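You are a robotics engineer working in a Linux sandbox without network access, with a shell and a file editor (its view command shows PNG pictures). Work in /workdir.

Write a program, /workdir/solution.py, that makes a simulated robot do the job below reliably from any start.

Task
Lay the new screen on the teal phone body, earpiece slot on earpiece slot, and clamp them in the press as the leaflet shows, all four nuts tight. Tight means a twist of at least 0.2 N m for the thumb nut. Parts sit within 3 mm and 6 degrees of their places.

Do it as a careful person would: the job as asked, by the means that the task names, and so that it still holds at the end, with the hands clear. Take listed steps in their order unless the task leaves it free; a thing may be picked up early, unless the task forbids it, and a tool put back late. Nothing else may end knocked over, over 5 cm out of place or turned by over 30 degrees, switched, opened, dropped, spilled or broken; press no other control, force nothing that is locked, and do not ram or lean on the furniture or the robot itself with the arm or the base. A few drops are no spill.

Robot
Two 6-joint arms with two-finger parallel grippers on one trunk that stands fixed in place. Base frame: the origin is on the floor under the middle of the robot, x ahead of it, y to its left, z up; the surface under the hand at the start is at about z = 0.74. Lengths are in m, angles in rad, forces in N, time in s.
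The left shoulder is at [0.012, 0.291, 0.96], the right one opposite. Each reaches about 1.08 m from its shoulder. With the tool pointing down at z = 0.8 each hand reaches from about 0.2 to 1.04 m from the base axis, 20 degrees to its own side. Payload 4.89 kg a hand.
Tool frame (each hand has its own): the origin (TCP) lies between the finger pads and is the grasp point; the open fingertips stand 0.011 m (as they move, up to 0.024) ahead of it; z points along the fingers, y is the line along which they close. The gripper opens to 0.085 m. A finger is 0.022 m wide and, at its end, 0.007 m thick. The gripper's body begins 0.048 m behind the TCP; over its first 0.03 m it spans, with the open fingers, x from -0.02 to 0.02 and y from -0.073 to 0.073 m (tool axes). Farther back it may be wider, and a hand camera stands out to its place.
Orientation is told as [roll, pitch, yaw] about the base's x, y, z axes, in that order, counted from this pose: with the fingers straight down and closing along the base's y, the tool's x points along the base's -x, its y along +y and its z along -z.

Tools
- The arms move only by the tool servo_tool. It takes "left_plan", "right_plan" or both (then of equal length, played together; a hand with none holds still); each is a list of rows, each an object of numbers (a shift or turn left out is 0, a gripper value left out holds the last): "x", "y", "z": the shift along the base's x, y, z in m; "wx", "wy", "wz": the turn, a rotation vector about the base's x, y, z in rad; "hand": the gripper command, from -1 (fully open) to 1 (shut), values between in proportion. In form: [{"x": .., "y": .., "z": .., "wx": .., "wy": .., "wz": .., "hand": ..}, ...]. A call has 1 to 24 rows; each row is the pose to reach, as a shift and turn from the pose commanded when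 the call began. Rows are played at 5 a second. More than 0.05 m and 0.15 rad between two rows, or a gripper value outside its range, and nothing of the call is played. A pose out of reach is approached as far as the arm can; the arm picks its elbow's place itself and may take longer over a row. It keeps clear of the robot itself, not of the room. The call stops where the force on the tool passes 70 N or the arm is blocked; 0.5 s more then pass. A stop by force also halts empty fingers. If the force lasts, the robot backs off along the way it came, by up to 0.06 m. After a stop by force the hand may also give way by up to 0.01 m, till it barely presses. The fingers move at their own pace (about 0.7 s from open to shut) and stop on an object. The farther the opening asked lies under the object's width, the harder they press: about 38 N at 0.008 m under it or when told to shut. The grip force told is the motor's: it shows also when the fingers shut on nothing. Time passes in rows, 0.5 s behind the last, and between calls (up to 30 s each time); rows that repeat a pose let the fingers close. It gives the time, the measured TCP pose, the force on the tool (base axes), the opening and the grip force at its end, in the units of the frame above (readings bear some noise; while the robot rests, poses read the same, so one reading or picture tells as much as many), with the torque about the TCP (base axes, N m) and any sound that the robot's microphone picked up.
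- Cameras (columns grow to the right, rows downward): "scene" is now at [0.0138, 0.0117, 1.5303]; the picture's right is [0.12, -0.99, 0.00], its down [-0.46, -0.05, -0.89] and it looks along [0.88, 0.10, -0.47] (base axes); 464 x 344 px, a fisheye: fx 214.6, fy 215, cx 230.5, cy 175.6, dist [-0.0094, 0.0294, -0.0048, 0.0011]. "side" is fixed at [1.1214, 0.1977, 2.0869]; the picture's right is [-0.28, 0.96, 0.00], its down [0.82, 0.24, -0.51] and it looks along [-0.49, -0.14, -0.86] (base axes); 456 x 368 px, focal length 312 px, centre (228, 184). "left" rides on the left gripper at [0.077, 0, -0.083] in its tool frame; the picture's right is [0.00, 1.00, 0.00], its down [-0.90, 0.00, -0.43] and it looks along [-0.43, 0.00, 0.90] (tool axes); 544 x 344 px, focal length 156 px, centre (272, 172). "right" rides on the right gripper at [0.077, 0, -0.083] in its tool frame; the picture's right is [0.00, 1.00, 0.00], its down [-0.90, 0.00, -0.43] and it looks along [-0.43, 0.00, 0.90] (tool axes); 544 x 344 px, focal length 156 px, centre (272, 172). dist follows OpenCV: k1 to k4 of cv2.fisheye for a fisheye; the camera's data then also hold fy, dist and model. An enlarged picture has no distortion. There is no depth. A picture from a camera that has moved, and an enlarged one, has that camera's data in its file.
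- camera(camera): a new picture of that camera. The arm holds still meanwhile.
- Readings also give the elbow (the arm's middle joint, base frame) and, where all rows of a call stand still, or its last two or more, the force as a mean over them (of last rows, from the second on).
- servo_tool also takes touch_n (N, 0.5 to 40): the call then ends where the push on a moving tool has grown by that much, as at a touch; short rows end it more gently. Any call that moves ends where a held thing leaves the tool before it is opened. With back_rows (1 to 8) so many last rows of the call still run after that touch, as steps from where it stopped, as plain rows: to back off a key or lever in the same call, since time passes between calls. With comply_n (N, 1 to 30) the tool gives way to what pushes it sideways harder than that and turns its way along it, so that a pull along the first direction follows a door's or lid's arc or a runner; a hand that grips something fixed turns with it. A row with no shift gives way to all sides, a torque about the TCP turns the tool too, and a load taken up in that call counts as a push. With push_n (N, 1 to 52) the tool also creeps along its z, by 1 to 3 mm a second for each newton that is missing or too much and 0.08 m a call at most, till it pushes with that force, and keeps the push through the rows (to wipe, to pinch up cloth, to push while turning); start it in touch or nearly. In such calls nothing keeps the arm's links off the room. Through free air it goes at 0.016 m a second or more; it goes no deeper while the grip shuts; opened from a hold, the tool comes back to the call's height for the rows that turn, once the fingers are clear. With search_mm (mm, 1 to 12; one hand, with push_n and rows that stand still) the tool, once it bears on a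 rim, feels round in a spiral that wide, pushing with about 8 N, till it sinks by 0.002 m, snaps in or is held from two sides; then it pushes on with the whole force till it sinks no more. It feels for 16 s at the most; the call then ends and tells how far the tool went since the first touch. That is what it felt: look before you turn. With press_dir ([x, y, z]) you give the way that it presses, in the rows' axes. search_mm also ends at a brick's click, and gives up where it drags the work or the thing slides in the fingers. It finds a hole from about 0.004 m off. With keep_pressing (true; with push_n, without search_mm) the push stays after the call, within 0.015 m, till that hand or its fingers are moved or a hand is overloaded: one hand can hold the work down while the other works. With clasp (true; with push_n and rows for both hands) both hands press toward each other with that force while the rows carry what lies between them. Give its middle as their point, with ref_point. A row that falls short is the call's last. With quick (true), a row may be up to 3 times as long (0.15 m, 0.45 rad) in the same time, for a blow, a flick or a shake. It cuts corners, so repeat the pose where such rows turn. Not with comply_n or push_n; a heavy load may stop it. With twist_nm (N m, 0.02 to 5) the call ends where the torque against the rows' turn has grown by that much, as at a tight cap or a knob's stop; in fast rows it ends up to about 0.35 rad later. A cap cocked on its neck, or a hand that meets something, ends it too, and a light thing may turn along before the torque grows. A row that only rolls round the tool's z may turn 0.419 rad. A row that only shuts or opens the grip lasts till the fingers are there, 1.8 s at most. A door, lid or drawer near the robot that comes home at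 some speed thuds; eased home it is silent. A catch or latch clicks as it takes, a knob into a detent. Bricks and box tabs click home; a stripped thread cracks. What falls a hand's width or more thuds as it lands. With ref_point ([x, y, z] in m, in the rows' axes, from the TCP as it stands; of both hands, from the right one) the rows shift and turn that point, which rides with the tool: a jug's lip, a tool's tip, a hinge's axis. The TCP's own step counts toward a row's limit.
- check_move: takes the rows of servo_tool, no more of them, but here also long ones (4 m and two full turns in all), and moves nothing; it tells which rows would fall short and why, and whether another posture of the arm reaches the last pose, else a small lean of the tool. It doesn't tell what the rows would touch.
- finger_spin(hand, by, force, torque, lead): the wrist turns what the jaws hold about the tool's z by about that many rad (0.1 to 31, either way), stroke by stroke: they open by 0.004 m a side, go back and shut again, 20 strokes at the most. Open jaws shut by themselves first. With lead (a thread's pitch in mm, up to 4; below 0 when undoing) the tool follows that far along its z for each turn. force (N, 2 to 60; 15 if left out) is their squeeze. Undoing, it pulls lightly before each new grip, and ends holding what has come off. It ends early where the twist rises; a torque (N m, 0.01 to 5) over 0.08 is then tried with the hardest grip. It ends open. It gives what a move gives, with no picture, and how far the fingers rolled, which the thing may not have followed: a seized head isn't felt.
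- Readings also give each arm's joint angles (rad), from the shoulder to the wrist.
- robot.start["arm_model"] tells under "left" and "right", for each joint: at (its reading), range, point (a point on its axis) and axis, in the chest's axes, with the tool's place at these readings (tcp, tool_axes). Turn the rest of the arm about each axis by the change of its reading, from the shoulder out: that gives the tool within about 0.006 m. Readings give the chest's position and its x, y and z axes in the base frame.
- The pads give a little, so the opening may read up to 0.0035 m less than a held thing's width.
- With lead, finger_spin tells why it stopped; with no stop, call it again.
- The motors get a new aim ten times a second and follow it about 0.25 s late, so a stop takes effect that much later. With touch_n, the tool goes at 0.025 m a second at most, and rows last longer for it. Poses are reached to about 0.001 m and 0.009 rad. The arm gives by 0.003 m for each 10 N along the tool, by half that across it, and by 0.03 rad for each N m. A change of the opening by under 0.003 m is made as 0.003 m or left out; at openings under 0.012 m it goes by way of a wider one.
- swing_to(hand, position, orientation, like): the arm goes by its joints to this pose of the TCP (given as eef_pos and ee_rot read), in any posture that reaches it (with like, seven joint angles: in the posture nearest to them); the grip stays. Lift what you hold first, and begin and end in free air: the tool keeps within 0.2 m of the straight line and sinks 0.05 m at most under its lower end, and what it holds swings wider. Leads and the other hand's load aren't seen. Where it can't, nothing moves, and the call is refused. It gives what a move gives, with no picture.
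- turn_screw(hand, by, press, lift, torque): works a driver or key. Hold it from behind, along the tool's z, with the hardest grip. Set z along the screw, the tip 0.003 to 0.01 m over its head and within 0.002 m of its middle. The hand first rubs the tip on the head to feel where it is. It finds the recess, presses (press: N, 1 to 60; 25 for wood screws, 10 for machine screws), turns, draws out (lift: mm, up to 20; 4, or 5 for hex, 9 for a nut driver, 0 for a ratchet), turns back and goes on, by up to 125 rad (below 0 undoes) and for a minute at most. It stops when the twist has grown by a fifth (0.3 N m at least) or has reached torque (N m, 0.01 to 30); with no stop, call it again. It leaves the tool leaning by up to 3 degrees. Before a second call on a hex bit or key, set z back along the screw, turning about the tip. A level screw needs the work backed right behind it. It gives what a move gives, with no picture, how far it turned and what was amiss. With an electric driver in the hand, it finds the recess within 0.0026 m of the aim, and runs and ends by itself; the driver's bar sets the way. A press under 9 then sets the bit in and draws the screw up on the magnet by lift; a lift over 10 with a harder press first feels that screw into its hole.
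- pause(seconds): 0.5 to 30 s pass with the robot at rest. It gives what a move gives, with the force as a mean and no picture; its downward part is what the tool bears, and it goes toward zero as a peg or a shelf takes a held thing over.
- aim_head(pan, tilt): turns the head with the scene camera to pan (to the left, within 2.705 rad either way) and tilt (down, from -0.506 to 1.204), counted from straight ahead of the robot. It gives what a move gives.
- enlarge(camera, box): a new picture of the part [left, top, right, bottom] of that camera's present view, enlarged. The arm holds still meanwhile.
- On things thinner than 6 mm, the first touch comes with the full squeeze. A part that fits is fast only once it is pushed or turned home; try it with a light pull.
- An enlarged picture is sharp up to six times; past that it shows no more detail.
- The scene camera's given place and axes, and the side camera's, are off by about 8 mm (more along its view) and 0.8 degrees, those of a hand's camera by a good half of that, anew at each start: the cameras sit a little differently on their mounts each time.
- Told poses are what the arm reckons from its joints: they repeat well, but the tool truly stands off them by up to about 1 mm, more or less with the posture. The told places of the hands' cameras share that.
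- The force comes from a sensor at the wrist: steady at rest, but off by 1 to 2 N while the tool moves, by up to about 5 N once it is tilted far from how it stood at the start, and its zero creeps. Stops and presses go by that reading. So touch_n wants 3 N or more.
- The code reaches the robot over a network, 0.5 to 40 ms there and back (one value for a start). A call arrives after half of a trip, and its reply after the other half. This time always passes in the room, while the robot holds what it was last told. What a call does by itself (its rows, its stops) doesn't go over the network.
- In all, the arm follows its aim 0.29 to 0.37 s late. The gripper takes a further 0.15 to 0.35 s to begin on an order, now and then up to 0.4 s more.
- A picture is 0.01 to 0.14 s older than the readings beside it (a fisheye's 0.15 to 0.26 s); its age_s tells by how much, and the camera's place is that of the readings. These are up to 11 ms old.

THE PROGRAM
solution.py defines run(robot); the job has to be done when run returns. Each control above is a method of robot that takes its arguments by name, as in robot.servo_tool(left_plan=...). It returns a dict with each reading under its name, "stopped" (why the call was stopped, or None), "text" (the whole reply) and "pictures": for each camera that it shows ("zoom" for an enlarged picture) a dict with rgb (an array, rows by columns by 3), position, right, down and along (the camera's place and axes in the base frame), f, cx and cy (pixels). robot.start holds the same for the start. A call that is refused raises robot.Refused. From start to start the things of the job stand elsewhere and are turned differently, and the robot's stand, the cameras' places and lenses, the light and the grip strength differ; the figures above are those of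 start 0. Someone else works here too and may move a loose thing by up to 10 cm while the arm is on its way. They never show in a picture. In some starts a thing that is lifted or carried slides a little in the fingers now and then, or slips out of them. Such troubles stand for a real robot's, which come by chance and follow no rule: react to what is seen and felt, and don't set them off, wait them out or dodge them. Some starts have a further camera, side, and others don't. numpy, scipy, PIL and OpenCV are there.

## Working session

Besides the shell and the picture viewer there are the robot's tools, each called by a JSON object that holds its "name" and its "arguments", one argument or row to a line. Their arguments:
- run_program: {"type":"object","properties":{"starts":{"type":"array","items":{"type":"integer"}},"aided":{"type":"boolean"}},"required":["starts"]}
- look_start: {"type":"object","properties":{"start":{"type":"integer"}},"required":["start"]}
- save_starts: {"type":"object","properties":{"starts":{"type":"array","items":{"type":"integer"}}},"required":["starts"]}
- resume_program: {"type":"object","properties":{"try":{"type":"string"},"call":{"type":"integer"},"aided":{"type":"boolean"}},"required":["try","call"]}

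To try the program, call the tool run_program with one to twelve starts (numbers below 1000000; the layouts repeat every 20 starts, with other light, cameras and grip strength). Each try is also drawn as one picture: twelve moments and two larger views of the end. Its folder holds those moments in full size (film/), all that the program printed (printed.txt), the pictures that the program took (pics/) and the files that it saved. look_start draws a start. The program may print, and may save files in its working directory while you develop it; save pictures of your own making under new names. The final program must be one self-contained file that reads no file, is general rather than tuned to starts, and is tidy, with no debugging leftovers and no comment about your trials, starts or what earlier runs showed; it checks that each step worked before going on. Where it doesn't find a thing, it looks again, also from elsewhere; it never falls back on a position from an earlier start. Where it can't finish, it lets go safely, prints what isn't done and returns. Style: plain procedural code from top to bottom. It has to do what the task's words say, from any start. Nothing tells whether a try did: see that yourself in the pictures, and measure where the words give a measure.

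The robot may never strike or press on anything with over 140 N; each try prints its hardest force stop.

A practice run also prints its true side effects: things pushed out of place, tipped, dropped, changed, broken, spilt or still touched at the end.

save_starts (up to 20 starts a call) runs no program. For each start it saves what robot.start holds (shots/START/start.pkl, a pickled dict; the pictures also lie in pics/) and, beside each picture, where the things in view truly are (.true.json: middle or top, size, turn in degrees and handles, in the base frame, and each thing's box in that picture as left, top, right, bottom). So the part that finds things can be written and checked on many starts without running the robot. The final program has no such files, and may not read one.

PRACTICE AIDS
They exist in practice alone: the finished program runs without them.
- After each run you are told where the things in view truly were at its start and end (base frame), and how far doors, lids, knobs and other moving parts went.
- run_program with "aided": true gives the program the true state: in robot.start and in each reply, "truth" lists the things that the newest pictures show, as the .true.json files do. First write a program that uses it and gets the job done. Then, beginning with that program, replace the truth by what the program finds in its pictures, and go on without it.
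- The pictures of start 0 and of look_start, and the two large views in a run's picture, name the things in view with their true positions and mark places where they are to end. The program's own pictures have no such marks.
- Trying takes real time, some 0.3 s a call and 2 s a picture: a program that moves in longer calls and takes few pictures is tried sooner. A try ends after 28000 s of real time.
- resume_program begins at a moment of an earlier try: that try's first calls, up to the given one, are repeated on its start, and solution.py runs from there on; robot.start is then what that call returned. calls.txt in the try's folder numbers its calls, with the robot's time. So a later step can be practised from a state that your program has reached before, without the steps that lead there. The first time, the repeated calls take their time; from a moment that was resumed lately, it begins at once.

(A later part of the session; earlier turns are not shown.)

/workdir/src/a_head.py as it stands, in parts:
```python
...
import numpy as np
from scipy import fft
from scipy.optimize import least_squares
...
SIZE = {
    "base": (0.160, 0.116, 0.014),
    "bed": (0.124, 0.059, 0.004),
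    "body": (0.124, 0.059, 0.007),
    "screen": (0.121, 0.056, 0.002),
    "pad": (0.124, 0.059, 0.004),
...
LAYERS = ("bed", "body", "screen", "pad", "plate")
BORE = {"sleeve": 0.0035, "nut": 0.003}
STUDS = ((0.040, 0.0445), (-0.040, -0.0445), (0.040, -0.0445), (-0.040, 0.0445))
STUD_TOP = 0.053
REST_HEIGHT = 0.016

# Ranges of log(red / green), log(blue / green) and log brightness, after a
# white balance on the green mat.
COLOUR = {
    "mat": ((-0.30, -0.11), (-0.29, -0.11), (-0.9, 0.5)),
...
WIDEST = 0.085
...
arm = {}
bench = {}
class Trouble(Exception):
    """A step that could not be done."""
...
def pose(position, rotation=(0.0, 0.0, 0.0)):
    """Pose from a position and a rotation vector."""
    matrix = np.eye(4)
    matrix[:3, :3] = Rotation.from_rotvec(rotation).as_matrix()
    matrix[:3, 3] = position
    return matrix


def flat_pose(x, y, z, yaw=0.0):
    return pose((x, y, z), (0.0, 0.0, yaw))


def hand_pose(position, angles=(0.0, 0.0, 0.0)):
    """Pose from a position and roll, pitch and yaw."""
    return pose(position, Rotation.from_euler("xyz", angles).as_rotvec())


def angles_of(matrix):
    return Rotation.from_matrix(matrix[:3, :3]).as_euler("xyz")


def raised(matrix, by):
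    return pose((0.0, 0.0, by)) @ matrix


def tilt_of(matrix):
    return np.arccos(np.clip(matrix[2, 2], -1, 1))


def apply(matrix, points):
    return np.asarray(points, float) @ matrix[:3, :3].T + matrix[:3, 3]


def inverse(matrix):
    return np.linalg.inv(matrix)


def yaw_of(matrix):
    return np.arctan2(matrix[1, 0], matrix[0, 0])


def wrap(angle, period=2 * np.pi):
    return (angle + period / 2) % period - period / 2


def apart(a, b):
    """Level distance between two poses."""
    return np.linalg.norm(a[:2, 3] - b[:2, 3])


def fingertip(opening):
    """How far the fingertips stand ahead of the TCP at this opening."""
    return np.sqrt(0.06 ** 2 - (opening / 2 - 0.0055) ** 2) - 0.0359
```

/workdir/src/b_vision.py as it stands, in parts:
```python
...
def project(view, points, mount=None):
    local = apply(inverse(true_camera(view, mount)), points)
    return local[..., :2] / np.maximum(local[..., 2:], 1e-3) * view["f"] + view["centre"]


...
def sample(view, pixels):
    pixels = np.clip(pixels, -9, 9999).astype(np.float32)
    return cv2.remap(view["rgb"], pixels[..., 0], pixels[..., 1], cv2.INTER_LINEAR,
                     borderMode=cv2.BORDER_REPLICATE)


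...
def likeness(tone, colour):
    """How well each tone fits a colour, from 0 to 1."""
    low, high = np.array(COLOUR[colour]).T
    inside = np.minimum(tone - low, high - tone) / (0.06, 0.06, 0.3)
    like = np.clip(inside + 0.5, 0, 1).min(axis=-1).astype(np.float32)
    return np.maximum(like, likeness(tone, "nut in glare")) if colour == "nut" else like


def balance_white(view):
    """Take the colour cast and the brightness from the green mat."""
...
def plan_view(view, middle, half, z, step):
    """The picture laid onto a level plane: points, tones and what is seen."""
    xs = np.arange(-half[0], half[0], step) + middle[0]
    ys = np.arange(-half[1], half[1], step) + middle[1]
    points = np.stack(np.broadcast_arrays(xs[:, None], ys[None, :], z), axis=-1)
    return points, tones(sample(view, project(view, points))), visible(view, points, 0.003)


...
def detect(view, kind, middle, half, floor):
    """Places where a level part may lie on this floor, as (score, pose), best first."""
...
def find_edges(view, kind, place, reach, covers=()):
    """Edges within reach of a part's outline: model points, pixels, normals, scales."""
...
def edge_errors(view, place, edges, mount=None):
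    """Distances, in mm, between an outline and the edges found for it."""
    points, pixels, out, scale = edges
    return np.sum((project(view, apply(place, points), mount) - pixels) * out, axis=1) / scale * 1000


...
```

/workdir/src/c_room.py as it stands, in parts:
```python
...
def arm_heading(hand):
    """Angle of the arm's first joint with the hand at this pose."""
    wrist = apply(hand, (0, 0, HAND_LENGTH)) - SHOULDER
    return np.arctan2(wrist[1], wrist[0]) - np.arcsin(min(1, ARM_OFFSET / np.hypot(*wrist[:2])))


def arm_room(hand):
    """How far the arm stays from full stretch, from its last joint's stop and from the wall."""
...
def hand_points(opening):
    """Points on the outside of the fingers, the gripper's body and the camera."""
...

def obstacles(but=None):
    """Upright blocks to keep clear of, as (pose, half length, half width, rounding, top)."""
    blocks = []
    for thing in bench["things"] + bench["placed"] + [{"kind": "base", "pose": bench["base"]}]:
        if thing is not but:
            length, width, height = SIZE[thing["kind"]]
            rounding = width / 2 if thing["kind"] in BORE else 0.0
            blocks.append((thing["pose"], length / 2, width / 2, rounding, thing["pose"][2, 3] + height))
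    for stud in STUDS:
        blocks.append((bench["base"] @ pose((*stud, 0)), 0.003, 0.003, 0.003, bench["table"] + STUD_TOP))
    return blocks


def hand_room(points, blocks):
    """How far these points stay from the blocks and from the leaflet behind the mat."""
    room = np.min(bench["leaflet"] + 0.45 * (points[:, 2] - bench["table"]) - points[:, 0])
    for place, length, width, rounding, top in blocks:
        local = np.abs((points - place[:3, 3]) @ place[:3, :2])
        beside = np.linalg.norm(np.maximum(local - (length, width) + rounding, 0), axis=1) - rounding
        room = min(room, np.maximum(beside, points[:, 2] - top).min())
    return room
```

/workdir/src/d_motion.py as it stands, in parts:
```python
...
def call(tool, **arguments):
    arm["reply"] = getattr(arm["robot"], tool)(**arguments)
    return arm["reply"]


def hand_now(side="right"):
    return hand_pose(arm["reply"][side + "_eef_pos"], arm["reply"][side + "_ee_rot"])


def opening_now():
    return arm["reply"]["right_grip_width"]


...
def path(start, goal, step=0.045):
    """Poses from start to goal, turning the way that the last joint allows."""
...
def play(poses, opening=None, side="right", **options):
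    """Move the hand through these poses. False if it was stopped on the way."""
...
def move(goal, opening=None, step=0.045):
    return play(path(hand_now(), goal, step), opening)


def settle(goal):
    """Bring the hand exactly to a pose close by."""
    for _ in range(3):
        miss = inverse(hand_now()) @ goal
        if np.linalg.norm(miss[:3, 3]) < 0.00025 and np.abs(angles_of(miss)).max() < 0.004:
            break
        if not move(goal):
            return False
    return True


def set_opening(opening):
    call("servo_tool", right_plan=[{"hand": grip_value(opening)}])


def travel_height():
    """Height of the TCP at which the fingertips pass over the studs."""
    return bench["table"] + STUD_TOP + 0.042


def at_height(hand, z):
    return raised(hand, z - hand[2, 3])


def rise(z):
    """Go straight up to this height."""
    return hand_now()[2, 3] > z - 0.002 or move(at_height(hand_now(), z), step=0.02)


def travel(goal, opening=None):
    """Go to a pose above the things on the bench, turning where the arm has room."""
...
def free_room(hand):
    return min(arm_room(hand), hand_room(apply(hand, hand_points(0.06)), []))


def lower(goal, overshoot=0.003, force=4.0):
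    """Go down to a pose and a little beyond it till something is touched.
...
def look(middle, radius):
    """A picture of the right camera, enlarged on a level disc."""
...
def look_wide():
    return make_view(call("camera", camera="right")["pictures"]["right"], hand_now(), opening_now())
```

View /workdir/m1.png

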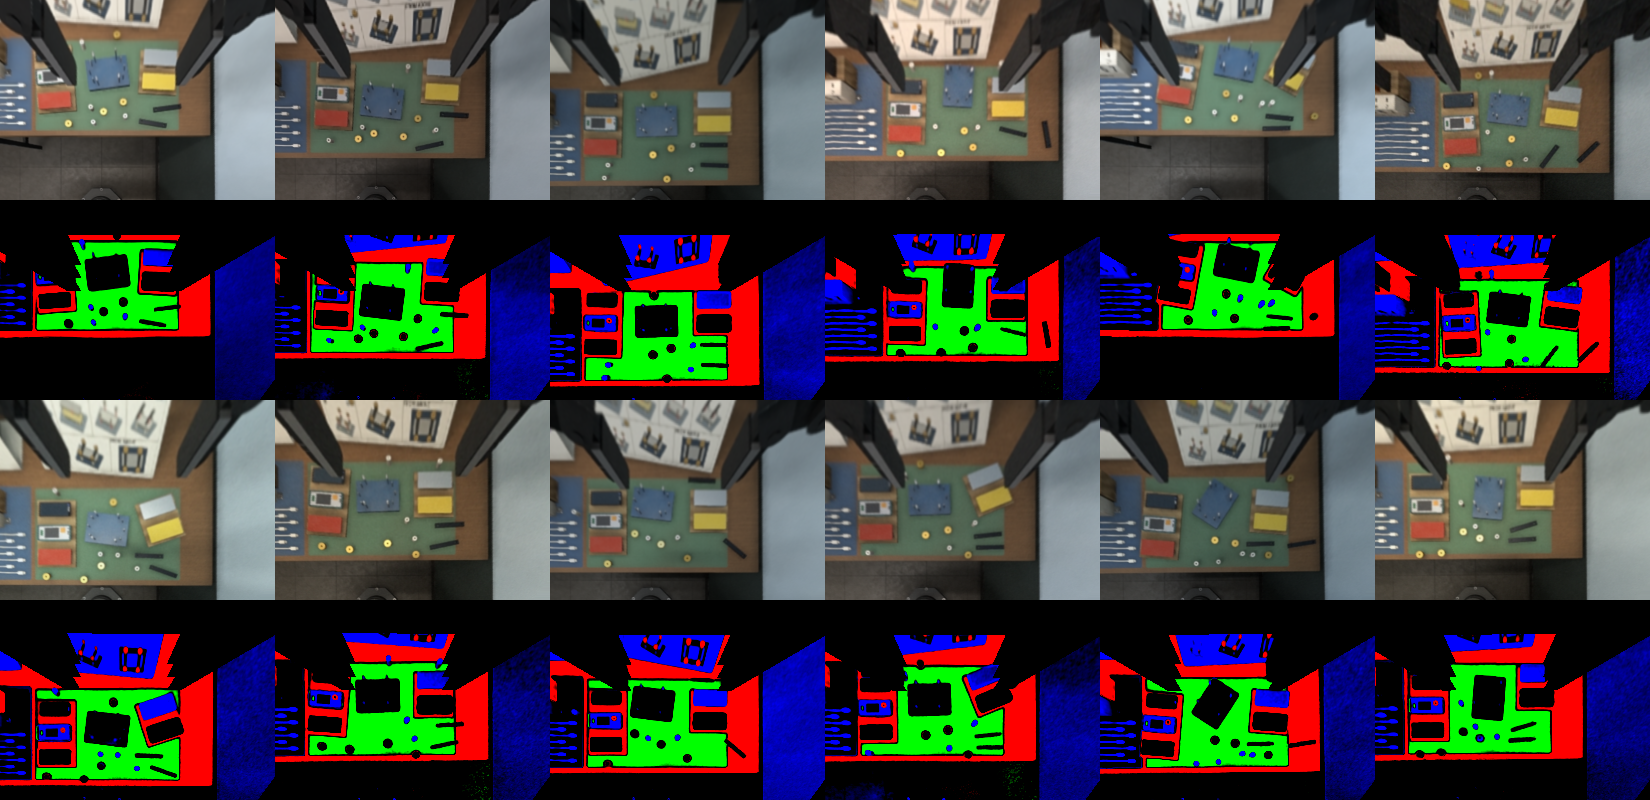

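```bash
cd /workdir; python3 - <<'E'
p='src/c_room.py'; s=open(p).read()
s=s.replace('''    room = np.min(bench["leaflet"] + 0.45 * (points[:, 2] - bench["table"]) - points[:, 0])
''','''    foot = np.interp(points[:, 1], *bench["leaflet"])
    room = np.min(foot + 0.45 * (points[:, 2] - bench["table"]) - points[:, 0])
''').replace('and from the leaflet behind the mat','and from the leaflet, which leans back')
old=s[s.index('def obstacles'):s.index('def hand_room')]
new='''def block(kind, place):
    """A part as an upright block: pose, half length, half width, rounding and top."""
    length, width, height = SIZE[kind]
    return place, length / 2, width / 2, width / 2 if kind in BORE else 0.0, place[2, 3] + height


def stud_blocks():
    return [(bench["base"] @ pose((*stud, 0)), 0.003, 0.003, 0.003, bench["table"] + STUD_TOP)
            for stud in STUDS]


def blocks_around(thing):
    """What stands higher than the underside of this thing."""
    blocks = [block(other["kind"], other["pose"]) for other in bench["loose"] if other is not thing]
    blocks += [block(kind, bench["base"] @ seat) for kind, seat in bench["placed"]]
    blocks += [(rest, 0.077, 0.047, 0.0, rest[2, 3]) for rest in bench["rests"]]
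    blocks += [block("base", bench["base"])] + stud_blocks()
    return [b for b in blocks if b[4] > thing["pose"][2, 3] + 0.002 and apart(b[0], thing["pose"]) < 0.2]


'''
s=s.replace(old,new)
s+='''

def grips(kind):
    """Ways to hold a level part, as (cost, hand pose in the part's frame), best first."""
    width = SIZE[kind][1]
    turns = np.radians(np.arange(0, 360, 15 if kind in BORE else 180))
    shifts = (0.0,) if kind in BORE else (0.0, -0.008, 0.008, -0.016, 0.016, -0.024, 0.024)
    ways = []
    for turn in turns:
        for shift in shifts:
            for lean in np.radians((0, -8, 8, -16, 16, -24, 24, -32, 32, -40, 40)):
                tips = (shift, 0, max(GRIP_HEIGHT.get(kind, 0.0), 0.011 * abs(np.sin(lean))))
                grip = hand_pose(tips, (0, lean, turn)) @ pose((0, 0, fingertip(width)))
                ways.append((abs(shift) * 25 + abs(lean) * 2 + (lean != 0), grip))
    return sorted(ways, key=lambda way: way[0])


def crowding(hand, opening, blocks):
    """A cost for the hand at this pose, and above it: infinite where it doesn't fit."""
    reach = min(arm_room(hand), arm_room(at_height(hand, travel_height() + 0.01)))
    if reach < 0:
        return np.inf
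    room = hand_room(apply(hand, hand_points(opening)), blocks)
    if room < 0.001:
        return np.inf
    turn = abs(wrap(yaw_of(hand) - arm_heading(hand)))
    return 200 * max(0.007 - room, 0) + 40 * max(0.01 - reach, 0) + 0.03 * turn


def opening_for(kind):
    return SIZE[kind][1] + (0.008 if kind in BORE else 0.012)


def poses_like(kind, place):
    """The poses in which a part looks the same as in this one."""
    step = 30 if kind in BORE else 360 if kind in ("body", "screen") else 180
    return [place @ flat_pose(0, 0, 0, turn) for turn in np.radians(np.arange(0, 360, step))]


def plan_grip(thing, goals, upright):
    """The best grip on a thing that also brings it to one of the goals: (grip, goal) or None."""
    kind, blocks = thing["kind"], blocks_around(thing)
    best, lowest = None, np.inf
    for cost, grip in grips(kind):
        if cost >= lowest or upright and tilt_of(grip) > 0.01:
            continue
        cost += crowding(thing["pose"] @ grip, opening_for(kind), blocks)
        for goal in goals if cost < lowest else ():
            total = cost + crowding(goal @ grip, SIZE[kind][1] + 0.006, stud_blocks() if kind in LAYERS else [])
            if total < lowest:
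                best, lowest = (grip, goal), total
    return best
'''
open(p,'w').write(s)
p='src/a_head.py'; s=open(p).read()
s=s.replace('REST_HEIGHT = 0.016\n','''REST_HEIGHT = 0.016

# How far the fingertips stay above a small part's underside.
GRIP_HEIGHT = {"sleeve": 0.012, "bar": 0.002, "nut": 0.003}
''').replace('from scipy import fft','from scipy import fft, ndimage')
open(p,'w').write(s)
E
cat > src/e_survey.py <<'E'


# ------------------------------------------------------- getting to know the bench

def viewpoint(x, y, height, yaw=0.0):
    """An upright pose as near over this place as the arm has room for."""
    hand = flat_pose(x, y, bench["table"] + height, yaw)
    for _ in range(40):
        if free_room(hand) > 0.01:
            break
        hand[:2, 3] += 0.05 * ((0.55, -0.2) - hand[:2, 3])
    return hand


def find_wall(view):
    """The wall stands right beside the table's right edge."""
    points, tone, seen = plan_view(view, (0.72, -0.6), (0.2, 0.3), bench["table"], 0.003)
    wood = (likeness(tone, "wood") * seen).sum(axis=0) > 25
    if wood.any():
        bench["wall"] = points[0, wood.argmax(), 1] - 0.012


def find_leaflet(views):
    """Find the foot of the paper that stands behind the work."""
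    paper = False
    for view in views:
        points, tone, seen = plan_view(view, bench["base"][:2, 3] + (0.21, 0.0), (0.15, 0.45),
                                       bench["table"], 0.004)
        paper = paper | (likeness(tone, "paper") * seen > 0.5)
    for thing in bench["loose"] + [{"kind": "base", "pose": bench["base"]}]:
        local = np.abs(apply(inverse(thing["pose"]), points))
        paper &= np.any(local[..., :2] > np.array(SIZE[thing["kind"]][:2]) / 2 + 0.025, axis=-1)
    labels, _ = ndimage.label(ndimage.binary_opening(paper & (points[..., 1] > bench["wall"] + 0.02)))
    paper = (labels > 0) & (np.bincount(labels.ravel())[labels] > 100)
    foot = np.where(paper, points[..., 0], 2.0).min(axis=0)
    bench["leaflet"] = points[0, :, 1], ndimage.minimum_filter1d(foot, 13) - 0.002


def find_base():
    """Look for the press base from high up. Returns the picture that shows it."""
    for x, y in ((0.58, -0.25), (0.66, -0.1), (0.5, -0.3), (0.72, -0.25)):
        travel(viewpoint(x, y, 0.34), WIDEST)
        view = look_wide()
        if not balance_white(view):
            continue
        find_wall(view)
        for _, place in detect(view, "base", (0.78, -0.22), (0.25, 0.3), bench["table"])[:3]:
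            travel(viewpoint(*place[:2, 3] - (0.02, 0.0), 0.16))
            if locate_base(place, 0.04, height_slack=0.01):
                return view
    raise Trouble("the press base was not found")


def locate_base(guess, radius, height_slack=0.0):
    """Find the base near a guess, from where the hand is. Its studs keep their numbers."""
    view = look(guess[:3, 3], 0.09 + radius)
    covers = [(kind, guess @ seat) for kind, seat in bench["placed"]]
    for _, place in detect(view, "base", guess[:2, 3], (radius, radius), bench["table"])[:2]:
        place = place @ flat_pose(0, 0, 0, np.pi * (place[:2, 0] @ guess[:2, 0] < 0))
        place, quality = fit(view, "base", place, (0.01, 0.01, height_slack, height_slack, height_slack, 0.1), 0.006)
        if quality > 0.6:
            bench["base"] = flat_pose(*place[:2, 3], bench["table"], yaw_of(place))
            return True
    return False


def feel_table():
    """Take the bench's height from a touch on the middle of the base."""
    top = SIZE["base"][2] + fingertip(0.02)
    hand = at_height(bench["base"], bench["table"] + top)
    hand = min(poses_like("base", hand), key=lambda h: crowding(h, 0.02, []))
    travel(at_height(hand, travel_height()), 0.02)
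    gap = lower(raised(hand, 0.002), overshoot=0.008)
    touched = arm["reply"]["stopped"] and abs(gap) < 0.008
    if touched:
        bench["table"] = hand_now()[2, 3] - top
        bench["base"][2, 3] = bench["table"]
    rise(travel_height())
    return touched


def calibrate():
    """Work out how the camera sits on the hand from several pictures of the base."""
    views, edges = [], []
    for x, y, height, yaw in ((0, 0, 0.11, 0), (-0.03, 0.04, 0.15, 1.1), (0, 0, 0.11, 2.2),
                              (-0.04, -0.03, 0.2, 0), (0, 0, 0.11, -2.3), (0, 0.02, 0.12, -1.2)):
        travel(viewpoint(*bench["base"][:2, 3] + (x, y), height, yaw), WIDEST)
        view = look(bench["base"][:3, 3], 0.11)
        for _, place in detect(view, "base", bench["base"][:2, 3], (0.03, 0.03), bench["table"])[:1]:
            place = place @ flat_pose(0, 0, 0, np.pi * (place[:2, 0] @ bench["base"][:2, 0] < 0))
            place, quality = fit(view, "base", place, (0.01, 0.01, 0.01, 0.02, 0.02, 0.1), 0.006)
            if quality > 0.6:
                views.append(view)
                edges.append(find_edges(view, "base", place, 0.0008))
    if len(views) < 5:
        return False

    def errors(values):
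        place = bench["base"] @ flat_pose(values[6], values[7], 0, values[8])
        return [edge_errors(view, place, edge, values[:6]) for view, edge in zip(views, edges)]

    values = least_squares(lambda v: np.concatenate(errors(v)), np.zeros(9),
                           loss="soft_l1", f_scale=0.15, x_scale=0.001).x
    if max(np.median(np.abs(error)) for error in errors(values)) > 0.45:
        return False
    bench["mount"] = values[:6]
    bench["base"] = bench["base"] @ flat_pose(values[6], values[7], 0, values[8])
    return True


def covers_point(kind, place, point, margin):
    local = np.abs(apply(inverse(place), point))
    return bool(np.all(local[:2] < np.array(SIZE[kind][:2]) / 2 + margin))


def survey(shift=(0.0, 0.0)):
    """Look over the whole mat and list the parts that are still to be placed."""
    views = []
    for offset in ((-0.14, -0.2), (0.02, -0.2), (0.02, 0.15), (-0.14, 0.15)):
        travel(viewpoint(*bench["base"][:2, 3] + offset + shift, 0.28), WIDEST)
        views.append(look(np.r_[hand_now()[:2, 3] + (0.04, 0.0), bench["table"]], 0.18))
    bench["loose"] = []
    for kind, count in COUNT.items():
        count -= sum(other == kind for other, _ in bench["placed"])
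        floor = bench["table"] + (REST_HEIGHT if kind in LAYERS else 0.0)
        found = [hit for view in views if count
                 for hit in detect(view, kind, bench["base"][:2, 3] - (0.05, 0.03), (0.28, 0.45), floor)]
        for _, place in sorted(found, key=lambda hit: -hit[0]):
            taken = [(thing["kind"], thing["pose"]) for thing in bench["loose"]] + [("base", bench["base"])]
            if count and not any(covers_point(*other, place[:3, 3], 0.008) for other in taken):
                bench["loose"].append({"kind": kind, "pose": place})
                count -= 1
    return views


def get_ready():
    park = path(hand_now("left"), flat_pose(0.45, 0.42, 1.08))
    play(park, side="left")
    for _ in range(4):
        wide = find_base()
        if feel_table() and calibrate():
            break
    else:
        raise Trouble("the hand camera could not be calibrated on the base")
    find_wall(wide)
    find_leaflet(survey())
    bench["rests"] = [thing["pose"] for thing in bench["loose"] if thing["kind"] in LAYERS]
E
cat > src/f_task.py <<'E'


# ----------------------------------------------------------------- the job

def slack_of(kind, level, height=0.0):
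    return level, level, height, 0.0, 0.0, 0.0 if kind in BORE else 0.1


def middle_of(kind, place):
    return apply(place, (0, 0, SIZE[kind][2] / 2))


def look_at(kind, place, margin):
    return look(middle_of(kind, place), SIZE[kind][0] / 2 + margin)


def earpiece_first(view, place):
    """The screen's pose with its x toward the light earpiece slot."""
    x, y = np.meshgrid((0.0495, 0.0535, 0.0575), np.linspace(-0.005, 0.005, 5))
    contrast = []
    for end in poses_like("pad", place):
        light = sample(view, project(view, apply(end, np.stack([x, y, 0 * x + 0.002], axis=-1))))
        light = light.mean(axis=(0, 2))
        contrast.append((light[1] - max(light[0], light[2]), end))
    return max(contrast, key=lambda pair: pair[0])[1]


def locate(thing, radius):
    """Find a thing near its last place, from where the hand is."""
    kind, guess = thing["kind"], thing["pose"]
    view = look_at(kind, guess, radius + 0.008)
    found = detect(view, kind, guess[:2, 3], (radius, radius), guess[2, 3])
    for _, place in sorted(found, key=lambda hit: apart(hit[1], guess)):
        place, quality = fit(view, kind, place, slack_of(kind, 0.005))
        if quality > 0.5:
            if kind == "screen":
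                place = earpiece_first(view, place)
            thing["pose"] = place
            return True
    return False


def holding(kind):
    return abs(opening_now() - SIZE[kind][1] + 0.001) < 0.004


def pick(thing, grip):
    """Take a thing up. Returns its pose in the hand, or None."""
    kind, width = thing["kind"], SIZE[thing["kind"]][1]
    hand = thing["pose"] @ grip
    travel(at_height(hand, travel_height()), opening_for(kind))
    settle(at_height(hand, travel_height()))
    if kind in LAYERS:
        advance = (fingertip(width) - fingertip(opening_now())) * hand[2, 2]
        gap = lower(raised(hand, -advance))
        note("touch", kind, gap)
        if abs(gap) > 0.002:
            return None
        hand = raised(hand, gap + 0.0003)
    elif lower(hand, overshoot=0.0) > 0.002:
        return None
    settle(hand)
    set_opening(width - 0.006)
    note("gripped", kind)
    if not holding(kind):
        return None
    place, quality = fit(look_at(kind, thing["pose"], 0.012), kind, thing["pose"], slack_of(kind, 0.003))
    held = inverse(hand_now()) @ place
    rise(travel_height() + 0.005)
    return held


def put(kind, held, seat):
    """Set the held part down in its seat on the base."""
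    hover = at_height(bench["base"] @ seat, bench["table"] + STUD_TOP + 0.008) @ inverse(held)
    travel(hover)
    settle(hover)
    place = hand_now() @ held
    seen, quality = fit(look_at(kind, place, 0.012), kind, place, (0.004, 0.0003, 0.003, 0, 0.1, 0.01))
    covers = [(kind, place)] + [(other, bench["base"] @ at) for other, at in bench["placed"]]
    base, quality = fit(look(bench["base"][:3, 3], 0.1), "base", bench["base"], slack_of("base", 0.003), covers=covers)
    if quality > 0.5:
        bench["base"] = base
    hand = bench["base"] @ seat @ inverse(held)
    settle(at_height(hand, hover[2, 3]))
    if kind == "sleeve":
        gap = lower(raised(hand, 0.013), overshoot=0.0)
    elif kind == "nut":
        gap = lower(at_height(bench["base"] @ seat, bench["table"] + STUD_TOP) @ inverse(held), overshoot=0.004)
    else:
        gap = lower(hand)
    note("put", kind, gap)
    if kind == "nut":
        for _ in range(4):
            call("finger_spin", hand="right", by=25, torque=0.3, lead=1.0)
            note("spin", arm["reply"]["text"][:420])
            if arm["reply"]["stopped"]:
                break
    set_opening(opening_for(kind))
    rise(travel_height() + 0.01)
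    place = bench["base"] @ seat
    seen, quality = fit(look_at(kind, place, 0.012), kind, place, slack_of(kind, 0.003, 0.003))
    return True


def assemble(kind, seat):
    for _ in range(3):
        thing = min((t for t in bench["loose"] if t["kind"] == kind), key=lambda t: apart(t["pose"], bench["base"]))
        plan = plan_grip(thing, poses_like("pad" if kind == "screen" else kind, bench["base"] @ seat), False)
        travel(at_height(thing["pose"] @ plan[0], travel_height()), opening_for(kind))
        if not locate(thing, 0.02):
            survey()
            continue
        grip, goal = plan_grip(thing, poses_like(kind, bench["base"] @ seat), False)
        note("plan", kind, np.degrees(angles_of(thing["pose"] @ grip)).round())
        held = pick(thing, grip)
        if held is None:
            set_opening(opening_for(kind))
            rise(travel_height())
            continue
        bench["loose"] = [t for t in bench["loose"] if t is not thing]
        if put(kind, held, inverse(bench["base"]) @ goal):
            bench["placed"].append((kind, seat))
            return
    raise Trouble(f"the {kind} is not in its place")


def run(robot):
    arm.update(robot=robot, reply=robot.start)
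    bench.update(table=0.74, mount=np.zeros(6), white=np.zeros(3), wall=-0.62, leaflet=([0.0], [2.0]),
                 loose=[], placed=[], rests=[])
    try:
        get_ready()
        z = SIZE["base"][2]
        for kind in LAYERS:
            assemble(kind, pose((0, 0, z)))
            z += SIZE[kind][2]
        for stud in STUDS:
            assemble("sleeve", pose((*stud, SIZE["base"][2])))
        for stud in STUDS[:2]:
            assemble("bar", flat_pose(stud[0], 0, z, np.pi / 2))
        for stud in STUDS:
            assemble("nut", pose((*stud, z + SIZE["bar"][2])))
    except Trouble as trouble:
        print("Not done:", trouble)
    rise(1.0)
E
python3 - <<'E'
p='/workdir/src/a_head.py'; s=open(p).read()
s=s.replace('BORE = {','COUNT = {**dict.fromkeys(LAYERS, 1), "bar": 2, "nut": 4, "sleeve": 4}\nBORE = {')
open(p,'w').write(s)
E
cat > src/z_debug.py <<'E'


# ------------------------------------------------------------------- debug
import pickle as _pk
_NAME={'press base':'base','silicone bed':'bed','bare phone body':'body','new screen':'screen','soft pad':'pad','pressure plate':'plate','clamp bar':'bar','stop sleeve':'sleeve','thumb nut':'nut'}
_log=open('log.txt','w'); _n=[0]; _fits=[]; _views=[]
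np.set_printoptions(precision=4,suppress=True,linewidth=170)
def note(*a):
    r=arm["reply"]
    print(f"[{_n[0]} t{r['t']:.0f}]",*[round(float(x),4) if isinstance(x,(float,np.floating)) else x for x in a],
          f"| w {r['right_grip_width']} g {r['right_grasp_force']} F {r['right_ft_force']}",file=_log,flush=True)
_call=call
def call(tool,**k):
    r=_call(tool,**k); _n[0]+=1
    if r.get('stopped') and 'touch' not in str(r['stopped']): note('STOP',tool,str(r['stopped'])[:200])
    return r
_mv=make_view
def make_view(picture,hand,opening):
    v=_mv(picture,hand,opening); v['n']=_n[0]; v['truth']=arm['reply'].get('truth')
    d={k:x for k,x in v.items() if k!='rgb'}; d['png']=cv2.imencode('.png',picture['rgb'])[1]; _views.append(d)
    return v
_fit=fit
def fit(view,kind,place,slack,reach=0.004,covers=()):
    p,q=_fit(view,kind,place,slack,reach,covers)
    _fits.append(dict(n=view['n'],kind=kind,guess=place,slack=slack,reach=reach,covers=covers,pose=p,q=q,mount=bench['mount'],white=bench['white']))
    d=inverse(place)@p; tr=''
    T=[t for t in view['truth'] or [] if _NAME.get(t['name'])==kind]
    if T:
        t=min(T,key=lambda t:np.linalg.norm(t['centre'][:2]-p[:2,3]))
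        tr=f"vs truth {((apply(p,(0,0,SIZE[kind][2]/2))-t['centre'])*1000).round(1)} tilt {t['tilt']}"
    note('fit',kind,f"q {q:.2f} d {(d[:3,3]*1000).round(2)} {np.degrees(angles_of(d)).round(1)}",tr)
    return p,q
def _wrap(name,show):
    f=globals()[name]
    def g(*a,**k):
        r=f(*a,**k); note(name,*show(a,r)); return r
    globals()[name]=g
_wrap('calibrate',lambda a,r:(r,bench['mount']))
_wrap('feel_table',lambda a,r:(r,bench['table']))
_wrap('find_wall',lambda a,r:(bench['wall'],))
_wrap('survey',lambda a,r:([(t['kind'],*t['pose'][:2,3].round(3).tolist()) for t in bench['loose']],))
_run=run
def run(robot):
    try: _run(robot)
    finally: _pk.dump(dict(views=_views,fits=_fits,bench=bench),open('dbg.pkl','wb'))
E
cat > build.sh <<'E'
#!/bin/bash
cd /workdir
if [ "$1" = final ]; then cat src/[a-y]_*.py > solution.py; else cat src/[a-z]_*.py > solution.py; fi
python3 -m py_compile solution.py && wc -l solution.py
E
chmod +x build.sh; ./build.sh
```

```text
946 solution.py
```

{"name": "run_program", "arguments": {
  "starts": [22],
  "aided": true
}}

```text
start 22: the program crashed; ended at 4 s after 3 calls; force stops 0; side effects: none; picture: runs/006_start22/film.png
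truly, at the start (base frame, m): press base middle [0.661, -0.185, 0.766], turned -89.0 degrees; silicone bed middle [0.562, 0.029, 0.758], turned -92.0 degrees; bare phone body middle [0.652, 0.026, 0.76], turned -92.0 degrees; new screen middle [0.742, 0.024, 0.757], turned -92.0 degrees; soft pad middle [0.648, -0.405, 0.758], turned -90.0 degrees; pressure plate middle [0.738, -0.405, 0.759], turned -90.0 degrees; clamp bar middle [0.57, -0.408, 0.744], turned -1.0 degrees; clamp bar middle [0.489, -0.411, 0.744], turned -2.0 degrees; stop sleeve middle [0.567, -0.325, 0.751], turned -179.0 degrees; stop sleeve middle [0.493, -0.002, 0.751], turned -34.0 degrees; stop sleeve middle [0.475, -0.316, 0.751], turned 122.0 degrees; stop sleeve middle [0.445, 0.011, 0.751], turned 171.0 degrees; thumb nut middle [0.763, -0.175, 0.747], turned -85.0 degrees; thumb nut middle [0.556, -0.241, 0.747], turned -7.0 degrees; thumb nut middle [0.438, -0.224, 0.747], turned 45.0 degrees; thumb nut middle [0.531, -0.171, 0.747], turned -99.0 degrees
truly, at the end (base frame, m): press base middle [0.661, -0.185, 0.766], turned -89.0 degrees; silicone bed middle [0.562, 0.029, 0.758], turned -92.0 degrees; bare phone body middle [0.652, 0.026, 0.76], turned -92.0 degrees; new screen middle [0.742, 0.024, 0.757], turned -92.0 degrees; soft pad middle [0.648, -0.405, 0.758], turned -90.0 degrees; pressure plate middle [0.738, -0.405, 0.759], turned -90.0 degrees; clamp bar middle [0.57, -0.408, 0.744], turned -1.0 degrees; clamp bar middle [0.489, -0.411, 0.744], turned -2.0 degrees; stop sleeve middle [0.567, -0.325, 0.751], turned -179.0 degrees; stop sleeve middle [0.493, -0.002, 0.751], turned -34.0 degrees; stop sleeve middle [0.475, -0.316, 0.751], turned 122.0 degrees;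 stop sleeve middle [0.445, 0.011, 0.751], turned 171.0 degrees; thumb nut middle [0.763, -0.175, 0.747], turned -85.0 degrees; thumb nut middle [0.556, -0.241, 0.747], turned -7.0 degrees; thumb nut middle [0.438, -0.224, 0.747], turned 45.0 degrees; thumb nut middle [0.531, -0.171, 0.747], turned -99.0 degrees
Traceback (most recent call last):
  File "solution.py", line 945, in run
    try: _run(robot)
         ~~~~^^^^^^^
  File "solution.py", line 888, in run
    get_ready()
    ~~~~~~~~~^^
  File "solution.py", line 748, in get_ready
    wide = find_base()
  File "solution.py", line 651, in find_base
    view = look_wide()
  File "solution.py", line 608, in look_wide
    return make_view(call("camera", camera="right")["pictures"]["right"], hand_now(), opening_now())
                                                                          ~~~~~~~~^^
  File "solution.py", line 495, in hand_now
    return hand_pose(arm["reply"][side + "_eef_pos"], arm["reply"][side + "_ee_rot"])
                     ~~~~~~~~~~~~^^^^^^^^^^^^^^^^^^^
KeyError: 'right_eef_pos'
```

```bash
cd /workdir; python3 - <<'E'
p='src/d_motion.py'; s=open(p).read()
s=s.replace('''    arm["reply"] = getattr(arm["robot"], tool)(**arguments)
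''','''    arm["reply"] = {**arm["reply"], **getattr(arm["robot"], tool)(**arguments)}
''')
open(p,'w').write(s)
E
./build.sh
```

```text
946 solution.py
```

{"name": "run_program", "arguments": {
  "starts": [22],
  "aided": true
}}

```text
start 22: the program ran to its end; ended at 86 s after 56 calls; force stops 0; side effects: none; picture: runs/007_start22/film.png
truly, at the start (base frame, m): press base middle [0.661, -0.185, 0.766], turned -89.0 degrees; silicone bed middle [0.562, 0.029, 0.758], turned -92.0 degrees; bare phone body middle [0.652, 0.026, 0.76], turned -92.0 degrees; new screen middle [0.742, 0.024, 0.757], turned -92.0 degrees; soft pad middle [0.648, -0.405, 0.758], turned -90.0 degrees; pressure plate middle [0.738, -0.405, 0.759], turned -90.0 degrees; clamp bar middle [0.57, -0.408, 0.744], turned -1.0 degrees; clamp bar middle [0.489, -0.411, 0.744], turned -2.0 degrees; stop sleeve middle [0.567, -0.325, 0.751], turned -179.0 degrees; stop sleeve middle [0.493, -0.002, 0.751], turned -34.0 degrees; stop sleeve middle [0.475, -0.316, 0.751], turned 122.0 degrees; stop sleeve middle [0.445, 0.011, 0.751], turned 171.0 degrees; thumb nut middle [0.763, -0.175, 0.747], turned -85.0 degrees; thumb nut middle [0.556, -0.241, 0.747], turned -7.0 degrees; thumb nut middle [0.438, -0.224, 0.747], turned 45.0 degrees; thumb nut middle [0.531, -0.171, 0.747], turned -99.0 degrees
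truly, at the end (base frame, m): press base middle [0.661, -0.185, 0.766], turned -89.0 degrees; silicone bed middle [0.562, 0.029, 0.758], turned -92.0 degrees; bare phone body middle [0.652, 0.026, 0.76], turned -92.0 degrees; new screen middle [0.742, 0.024, 0.757], turned -92.0 degrees; soft pad middle [0.648, -0.405, 0.758], turned -90.0 degrees; pressure plate middle [0.738, -0.405, 0.759], turned -90.0 degrees; clamp bar middle [0.57, -0.408, 0.744], turned -1.0 degrees; clamp bar middle [0.489, -0.411, 0.744], turned -2.0 degrees; stop sleeve middle [0.567, -0.325, 0.751], turned -179.0 degrees; stop sleeve middle [0.493, -0.002, 0.751], turned -34.0 degrees; stop sleeve middle [0.475, -0.316, 0.751], turned 122.0 degrees; stop sleeve middle [0.445, 0.011, 0.751], turned 171.0 degrees; thumb nut middle [0.763, -0.175, 0.747], turned -85.0 degrees; thumb nut middle [0.556, -0.241, 0.747], turned -7.0 degrees; thumb nut middle [0.438, -0.224, 0.747], turned 45.0 degrees; thumb nut middle [0.531, -0.171, 0.747], turned -99.0 degrees
Not done: the bed is not in its place
```

```bash
cd /workdir; cut -c1-230 runs/007_start22/log.txt; tail -22 runs/007_start22/calls.txt | cut -c1-200
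```

```text
[3 t5] find_wall -0.603 | w 0.0853 g 0.0 F [0.5, -0.9, -0.3]
[5 t6] fit base q 0.88 d [-1.03  1.58  1.43] [-0.6  0.3  1.3] vs truth [ -1.7   5.  -17.6] tilt 0 | w 0.0853 g 0.1 F [0.1, -0.3, -0.1]
[7 t15] STOP servo_tool stopped in row 20 (right hand): the force on the tool changed by as much as was asked; the commanded pose now lies on the row's line, as far along as the tool got | w 0.0195 g 0.1 F [0.2, 0.1, 1.0]
[8 t16] feel_table True 0.7404 | w 0.0195 g 0.1 F [0.4, -0.2, -0.2]
[10 t20] fit base q 0.97 d [-1.07  0.48  0.98] [-0.   0.4  1.3] vs truth [ -2.1   3.9 -17.7] tilt 0 | w 0.0853 g 0.1 F [0.4, 0.0, 0.0]
[12 t22] fit base q 0.98 d [0.58 0.16 0.81] [-0.2  0.4  1.3] vs truth [ -4.8  -0.4 -17.8] tilt 0 | w 0.0853 g 0.0 F [1.0, 0.3, 0.0]
[14 t25] fit base q 0.98 d [-0.72  0.2   0.9 ] [-0.5  0.1  1.4] vs truth [ -1.8  -4.7 -17.7] tilt 0 | w 0.0853 g 0.1 F [0.6, -0.3, -0.9]
[16 t29] fit base q 0.90 d [-1.23  1.15  0.15] [-0.1  0.3  1.4] vs truth [ -2.7   3.8 -18.5] tilt 0 | w 0.0853 g 0.0 F [0.4, 0.1, -0.9]
[18 t34] fit base q 0.98 d [-1.28 -0.85  0.47] [-0.  -0.1  1.4] vs truth [  5.3  -2.3 -18.2] tilt 0 | w 0.0853 g 0.1 F [-0.1, 0.2, -0.7]
[20 t36] fit base q 0.90 d [-1.73  0.69  0.78] [0.5 0.3 1.3] vs truth [  3.8   3.3 -17.9] tilt 0 | w 0.0853 g 0.1 F [0.4, -0.6, -0.7]
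[20 t36] calibrate True [-0.0051  0.0011  0.0015 -0.0035  0.0019  0.0064] | w 0.0853 g 0.1 F [0.4, -0.6, -0.7]
[20 t36] find_wall -0.603 | w 0.0853 g 0.1 F [0.4, -0.6, -0.7]
[28 t44] survey [('bed', 0.562, 0.027), ('body', 0.652, 0.027), ('screen', 0.742, 0.024), ('pad', 0.649, -0.405), ('plate', 0.739, -0.405), ('bar', 0.489, -0.412), ('bar', 0.571, -0.408), ('nut', 0.437, -0.225), ('nut', 0.764, -0.
[30 t52] fit bed q 1.00 d [-0.19  1.15  0.  ] [ 0.   0.  -1.6] vs truth [ 0.1 -0.8  0.4] tilt 0 | w 0.0713 g 0.1 F [-0.2, -0.1, 0.2]
[30 t52] plan bed [ 0.  0. 88.] | w 0.0713 g 0.1 F [-0.2, -0.1, 0.2]
[35 t60] touch bed -0.0038 | w 0.0713 g 0.0 F [0.5, -0.3, 0.8]
[39 t63] fit bed q 1.00 d [1.59 1.28 0.  ] [ 0.   0.  -1.5] vs truth [-0.2 -1.2  0.4] tilt 0 | w 0.0713 g 0.0 F [0.4, 0.0, -0.2]
[39 t63] plan bed [ 0.  0. 88.] | w 0.0713 g 0.0 F [0.4, 0.0, -0.2]
[44 t70] touch bed -0.0031 | w 0.0713 g 0.1 F [0.5, -0.2, 0.7]
[48 t74] fit bed q 1.00 d [-0.58  0.93  0.  ] [ 0.   0.  -1.5] vs truth [-0.1 -0.8  0.4] tilt 0 | w 0.0713 g 0.0 F [0.2, -0.1, 0.2]
[48 t74] plan bed [ 0.  0. 88.] | w 0.0713 g 0.0 F [0.2, -0.1, 0.2]
[53 t82] touch bed -0.0034 | w 0.0713 g 0.1 F [0.8, -0.2, 0.3]
35 59.5 s servo_tool
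36 60.3 s servo_tool
37 61.7 s servo_tool
38 62.6 s servo_tool
39 62.6 s enlarge
40 63.5 s servo_tool
41 64.3 s servo_tool
42 65.1 s servo_tool
43 65.9 s servo_tool
44 70.5 s servo_tool
45 71.3 s servo_tool
46 72.8 s servo_tool
47 73.6 s servo_tool
48 73.6 s enlarge
49 74.5 s servo_tool
50 75.3 s servo_tool
51 76.1 s servo_tool
52 76.9 s servo_tool
53 81.5 s servo_tool
54 82.4 s servo_tool
55 83.8 s servo_tool
56 86.2 s servo_tool
```

```bash
cd /workdir; cat src/[a-d]_*.py > solution.py; cat >> solution.py <<'E'
np.set_printoptions(precision=2,suppress=True,linewidth=170)
def run(robot):
    arm.update(robot=robot, reply=robot.start)
    bench.update(table=0.74, mount=np.zeros(6), white=np.zeros(3), wall=-0.62, leaflet=([0.0], [2.0]),loose=[], placed=[], rests=[])
    def show(tag,g):
        h=hand_now(); print(tag,(h[:3,3]-g[:3,3])*1000,(angles_of(h)-angles_of(g))*1000,arm['reply']['right_ft_force'])
    g=flat_pose(0.562,0.029,0.835,np.radians(88))
    show('start',g)
    for i in range(4): move(g); show('move',g)
    call('pause',seconds=1); show('pause',g)
    for d in (0.0003,0.0003,0.0003,-0.0005,-0.0005,0.001,0.001):
        call('servo_tool',right_plan=[{'x':d,'z':d}]); show(f'step {d}',g)
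    for d in (-0.001,-0.001):
        call('servo_tool',right_plan=[{'x':d,'z':d}]*3); show(f'step3 {d}',g)
    for w in (0.0713,0.08):
        set_opening(w)
        gap=lower(at_height(g,0.756+fingertip(w)),0.012); print(w,opening_now(),gap,arm['reply']['stopped'],arm['reply']['right_ft_force'])
        move(at_height(g,0.79))
    look(np.array([0.562,0.029,0.756]),0.09)
E
```

```text
(no output)
```

{"name": "resume_program", "arguments": {
  "try": "007_start22",
  "call": 29
}}

```text
start 22: the program ran to its end; ended at 80 s after 22 calls; force stops 0; side effects: none; picture: runs/008_start22/film.png
truly, at the start (base frame, m): press base middle [0.661, -0.185, 0.766], turned -89.0 degrees; silicone bed middle [0.562, 0.029, 0.758], turned -92.0 degrees; bare phone body middle [0.652, 0.026, 0.76], turned -92.0 degrees; new screen middle [0.742, 0.024, 0.757], turned -92.0 degrees; soft pad middle [0.648, -0.405, 0.758], turned -90.0 degrees; pressure plate middle [0.738, -0.405, 0.759], turned -90.0 degrees; clamp bar middle [0.57, -0.408, 0.744], turned -1.0 degrees; clamp bar middle [0.489, -0.411, 0.744], turned -2.0 degrees; stop sleeve middle [0.567, -0.325, 0.751], turned -179.0 degrees; stop sleeve middle [0.493, -0.002, 0.751], turned -34.0 degrees; stop sleeve middle [0.475, -0.316, 0.751], turned 122.0 degrees; stop sleeve middle [0.445, 0.011, 0.751], turned 171.0 degrees; thumb nut middle [0.763, -0.175, 0.747], turned -85.0 degrees; thumb nut middle [0.556, -0.241, 0.747], turned -7.0 degrees; thumb nut middle [0.438, -0.224, 0.747], turned 45.0 degrees; thumb nut middle [0.531, -0.171, 0.747], turned -99.0 degrees
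truly, at the end (base frame, m): press base middle [0.661, -0.185, 0.766], turned -89.0 degrees; silicone bed middle [0.562, 0.029, 0.758], turned -92.0 degrees; bare phone body middle [0.652, 0.026, 0.76], turned -92.0 degrees; new screen middle [0.742, 0.024, 0.757], turned -92.0 degrees; soft pad middle [0.648, -0.405, 0.758], turned -90.0 degrees; pressure plate middle [0.738, -0.405, 0.759], turned -90.0 degrees; clamp bar middle [0.57, -0.408, 0.744], turned -1.0 degrees; clamp bar middle [0.489, -0.411, 0.744], turned -2.0 degrees; stop sleeve middle [0.567, -0.325, 0.751], turned -179.0 degrees; stop sleeve middle [0.493, -0.002, 0.751], turned -34.0 degrees; stop sleeve middle [0.475, -0.316, 0.751], turned 122.0 degrees; stop sleeve middle [0.445, 0.011, 0.751], turned 171.0 degrees; thumb nut middle [0.763, -0.175, 0.747], turned -85.0 degrees; thumb nut middle [0.556, -0.241, 0.747], turned -7.0 degrees; thumb nut middle [0.438, -0.224, 0.747], turned 45.0 degrees; thumb nut middle [0.531, -0.171, 0.747], turned -99.0 degrees
start [ 0.7 -1.4  1. ] [ 4.    5.   33.11] [-0.2, -0.1, 0.2]
move [ 0.2  0.1 -0.2] [ 2.   -3.    7.11] [0.3, -0.1, 0.1]
move [ 0.1  0.  -0.2] [ 2.   -4.   -1.89] [0.4, -0.8, -0.1]
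move [ 0.   0.2 -0.1] [-5.    8.   -1.89] [0.8, -0.4, 0.2]
move [ 0.1  0.  -0.1] [ 0.   -3.   -1.89] [0.7, -0.5, 0.0]
pause [ 0.1  0.  -0.1] [ 0.   -3.   -1.89] [0.7, -0.2, 0.0]
step 0.0003 [ 0.1  0.  -0.1] [ 0.   -3.   -1.89] [1.0, -0.1, -0.1]
step 0.0003 [ 1.  -0.6  1. ] [ 2.   -3.   -1.89] [0.5, 0.3, -0.1]
step 0.0003 [ 1.  -0.5  1. ] [ 0.   -3.   -1.89] [0.6, 0.4, -0.5]
step -0.0005 [ 1.  -0.5  1. ] [ 0.   -3.   -1.89] [0.4, 0.3, -0.2]
step -0.0005 [-0.1  0.   0. ] [ 0.   -3.   -1.89] [0.2, -0.2, 0.0]
step 0.001 [ 1.  -0.6  0.8] [ 2.   -3.   -1.89] [-0.2, 0.1, -0.4]
step 0.001 [ 1.8 -1.   2.2] [ 2.   -3.   -1.89] [-0.4, -0.2, -0.7]
step3 -0.001 [ 1.1 -0.6  1. ] [ 0.   -3.   -1.89] [0.1, -0.2, -0.3]
step3 -0.001 [-0.3 -0.3  0.1] [ 0.   -3.   -1.89] [0.4, 0.0, 0.1]
0.0713 0.0713 -0.008074632528818904 stopped in row 8 (right hand): the force on the tool changed by as much as was asked; the commanded pose now lies on the row's line, as far along as the tool got [0.4, 0.2, 0.5]
0.08 0.0803 -0.008389204515860671 stopped in row 20 (right hand): the force on the tool changed by as much as was asked; the commanded pose now lies on the row's line, as far along as the tool got [0.1, -0.7, 0.7]
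```

```bash
cd /workdir; python3 - <<'E'
p='src/d_motion.py'; s=open(p).read()
s=s.replace('''        if np.linalg.norm(miss[:3, 3]) < 0.00025 and np.abs(angles_of(miss)).max() < 0.004:''','''        if np.linalg.norm(miss[:3, 3]) < 0.0004 and np.all(np.abs(angles_of(miss)) < (0.012, 0.012, 0.006)):''')
open(p,'w').write(s)
p='src/f_task.py'; s=open(p).read()
old=s[s.index('    if kind in LAYERS:\n        advance'):s.index('    settle(hand)\n')]
s=s.replace(old,'''    if lower(hand, overshoot=0.0) > 0.002:
        return None
''')
open(p,'w').write(s)
p='src/c_room.py'; s=open(p).read()
s=s.replace('''max(GRIP_HEIGHT.get(kind, 0.0), 0.011 * abs(np.sin(lean))))''','''GRIP_HEIGHT[kind] + 0.011 * abs(np.sin(lean)))''')
open(p,'w').write(s)
p='src/a_head.py'; s=open(p).read()
s=s.replace('''# How far the fingertips stay above a small part's underside.
GRIP_HEIGHT = {"sleeve": 0.012, "bar": 0.002, "nut": 0.003}''','''# How far the fingertips stay above a part's underside.
GRIP_HEIGHT = {"bed": 0.0, "body": 0.001, "screen": -0.001, "pad": 0.0, "plate": 0.001,
               "sleeve": 0.012, "bar": 0.002, "nut": 0.003}''')
open(p,'w').write(s)
E
./build.sh
```

```text
940 solution.py
```

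{"name": "run_program", "arguments": {
  "starts": [22],
  "aided": true
}}

```text
start 22: the program ran to its end; ended at 581 s after 403 calls; force stops 0; side effects: none; picture: runs/009_start22/film.png
truly, at the start (base frame, m): press base middle [0.661, -0.185, 0.766], turned -89.0 degrees; silicone bed middle [0.562, 0.029, 0.758], turned -92.0 degrees; bare phone body middle [0.652, 0.026, 0.76], turned -92.0 degrees; new screen middle [0.742, 0.024, 0.757], turned -92.0 degrees; soft pad middle [0.648, -0.405, 0.758], turned -90.0 degrees; pressure plate middle [0.738, -0.405, 0.759], turned -90.0 degrees; clamp bar middle [0.57, -0.408, 0.744], turned -1.0 degrees; clamp bar middle [0.489, -0.411, 0.744], turned -2.0 degrees; stop sleeve middle [0.567, -0.325, 0.751], turned -179.0 degrees; stop sleeve middle [0.493, -0.002, 0.751], turned -34.0 degrees; stop sleeve middle [0.475, -0.316, 0.751], turned 122.0 degrees; stop sleeve middle [0.445, 0.011, 0.751], turned 171.0 degrees; thumb nut middle [0.763, -0.175, 0.747], turned -85.0 degrees; thumb nut middle [0.556, -0.241, 0.747], turned -7.0 degrees; thumb nut middle [0.438, -0.224, 0.747], turned 45.0 degrees; thumb nut middle [0.531, -0.171, 0.747], turned -99.0 degrees
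truly, at the end (base frame, m): press base middle [0.661, -0.185, 0.766], turned -89.0 degrees; silicone bed middle [0.559, 0.029, 0.758], turned -91.0 degrees; bare phone body middle [0.662, -0.185, 0.758], turned 91.0 degrees; new screen middle [0.66, -0.184, 0.762], turned 91.0 degrees; soft pad middle [0.662, -0.185, 0.765], turned 91.0 degrees; pressure plate middle [0.662, -0.184, 0.77], turned 91.0 degrees; clamp bar middle [0.638, -0.186, 0.779], turned 6.0 degrees; clamp bar middle [0.663, -0.218, 0.785], turned 84.0 degrees; stop sleeve middle [0.617, -0.146, 0.765], turned -147.0 degrees; stop sleeve middle [0.704, -0.144, 0.765], turned -16.0 degrees; stop sleeve middle [0.706, -0.224, 0.765], turned 111.0 degrees; stop sleeve middle [0.522, -0.224, 0.747], turned -35.0 degrees; thumb nut middle [0.586, -0.106, 0.747], turned -43.0 degrees; thumb nut middle [0.718, -0.209, 0.761], turned 21.0 degrees; thumb nut middle [0.43, -0.223, 0.747], turned 75.0 degrees; thumb nut middle [0.53, -0.168, 0.747], turned -98.0 degrees
```

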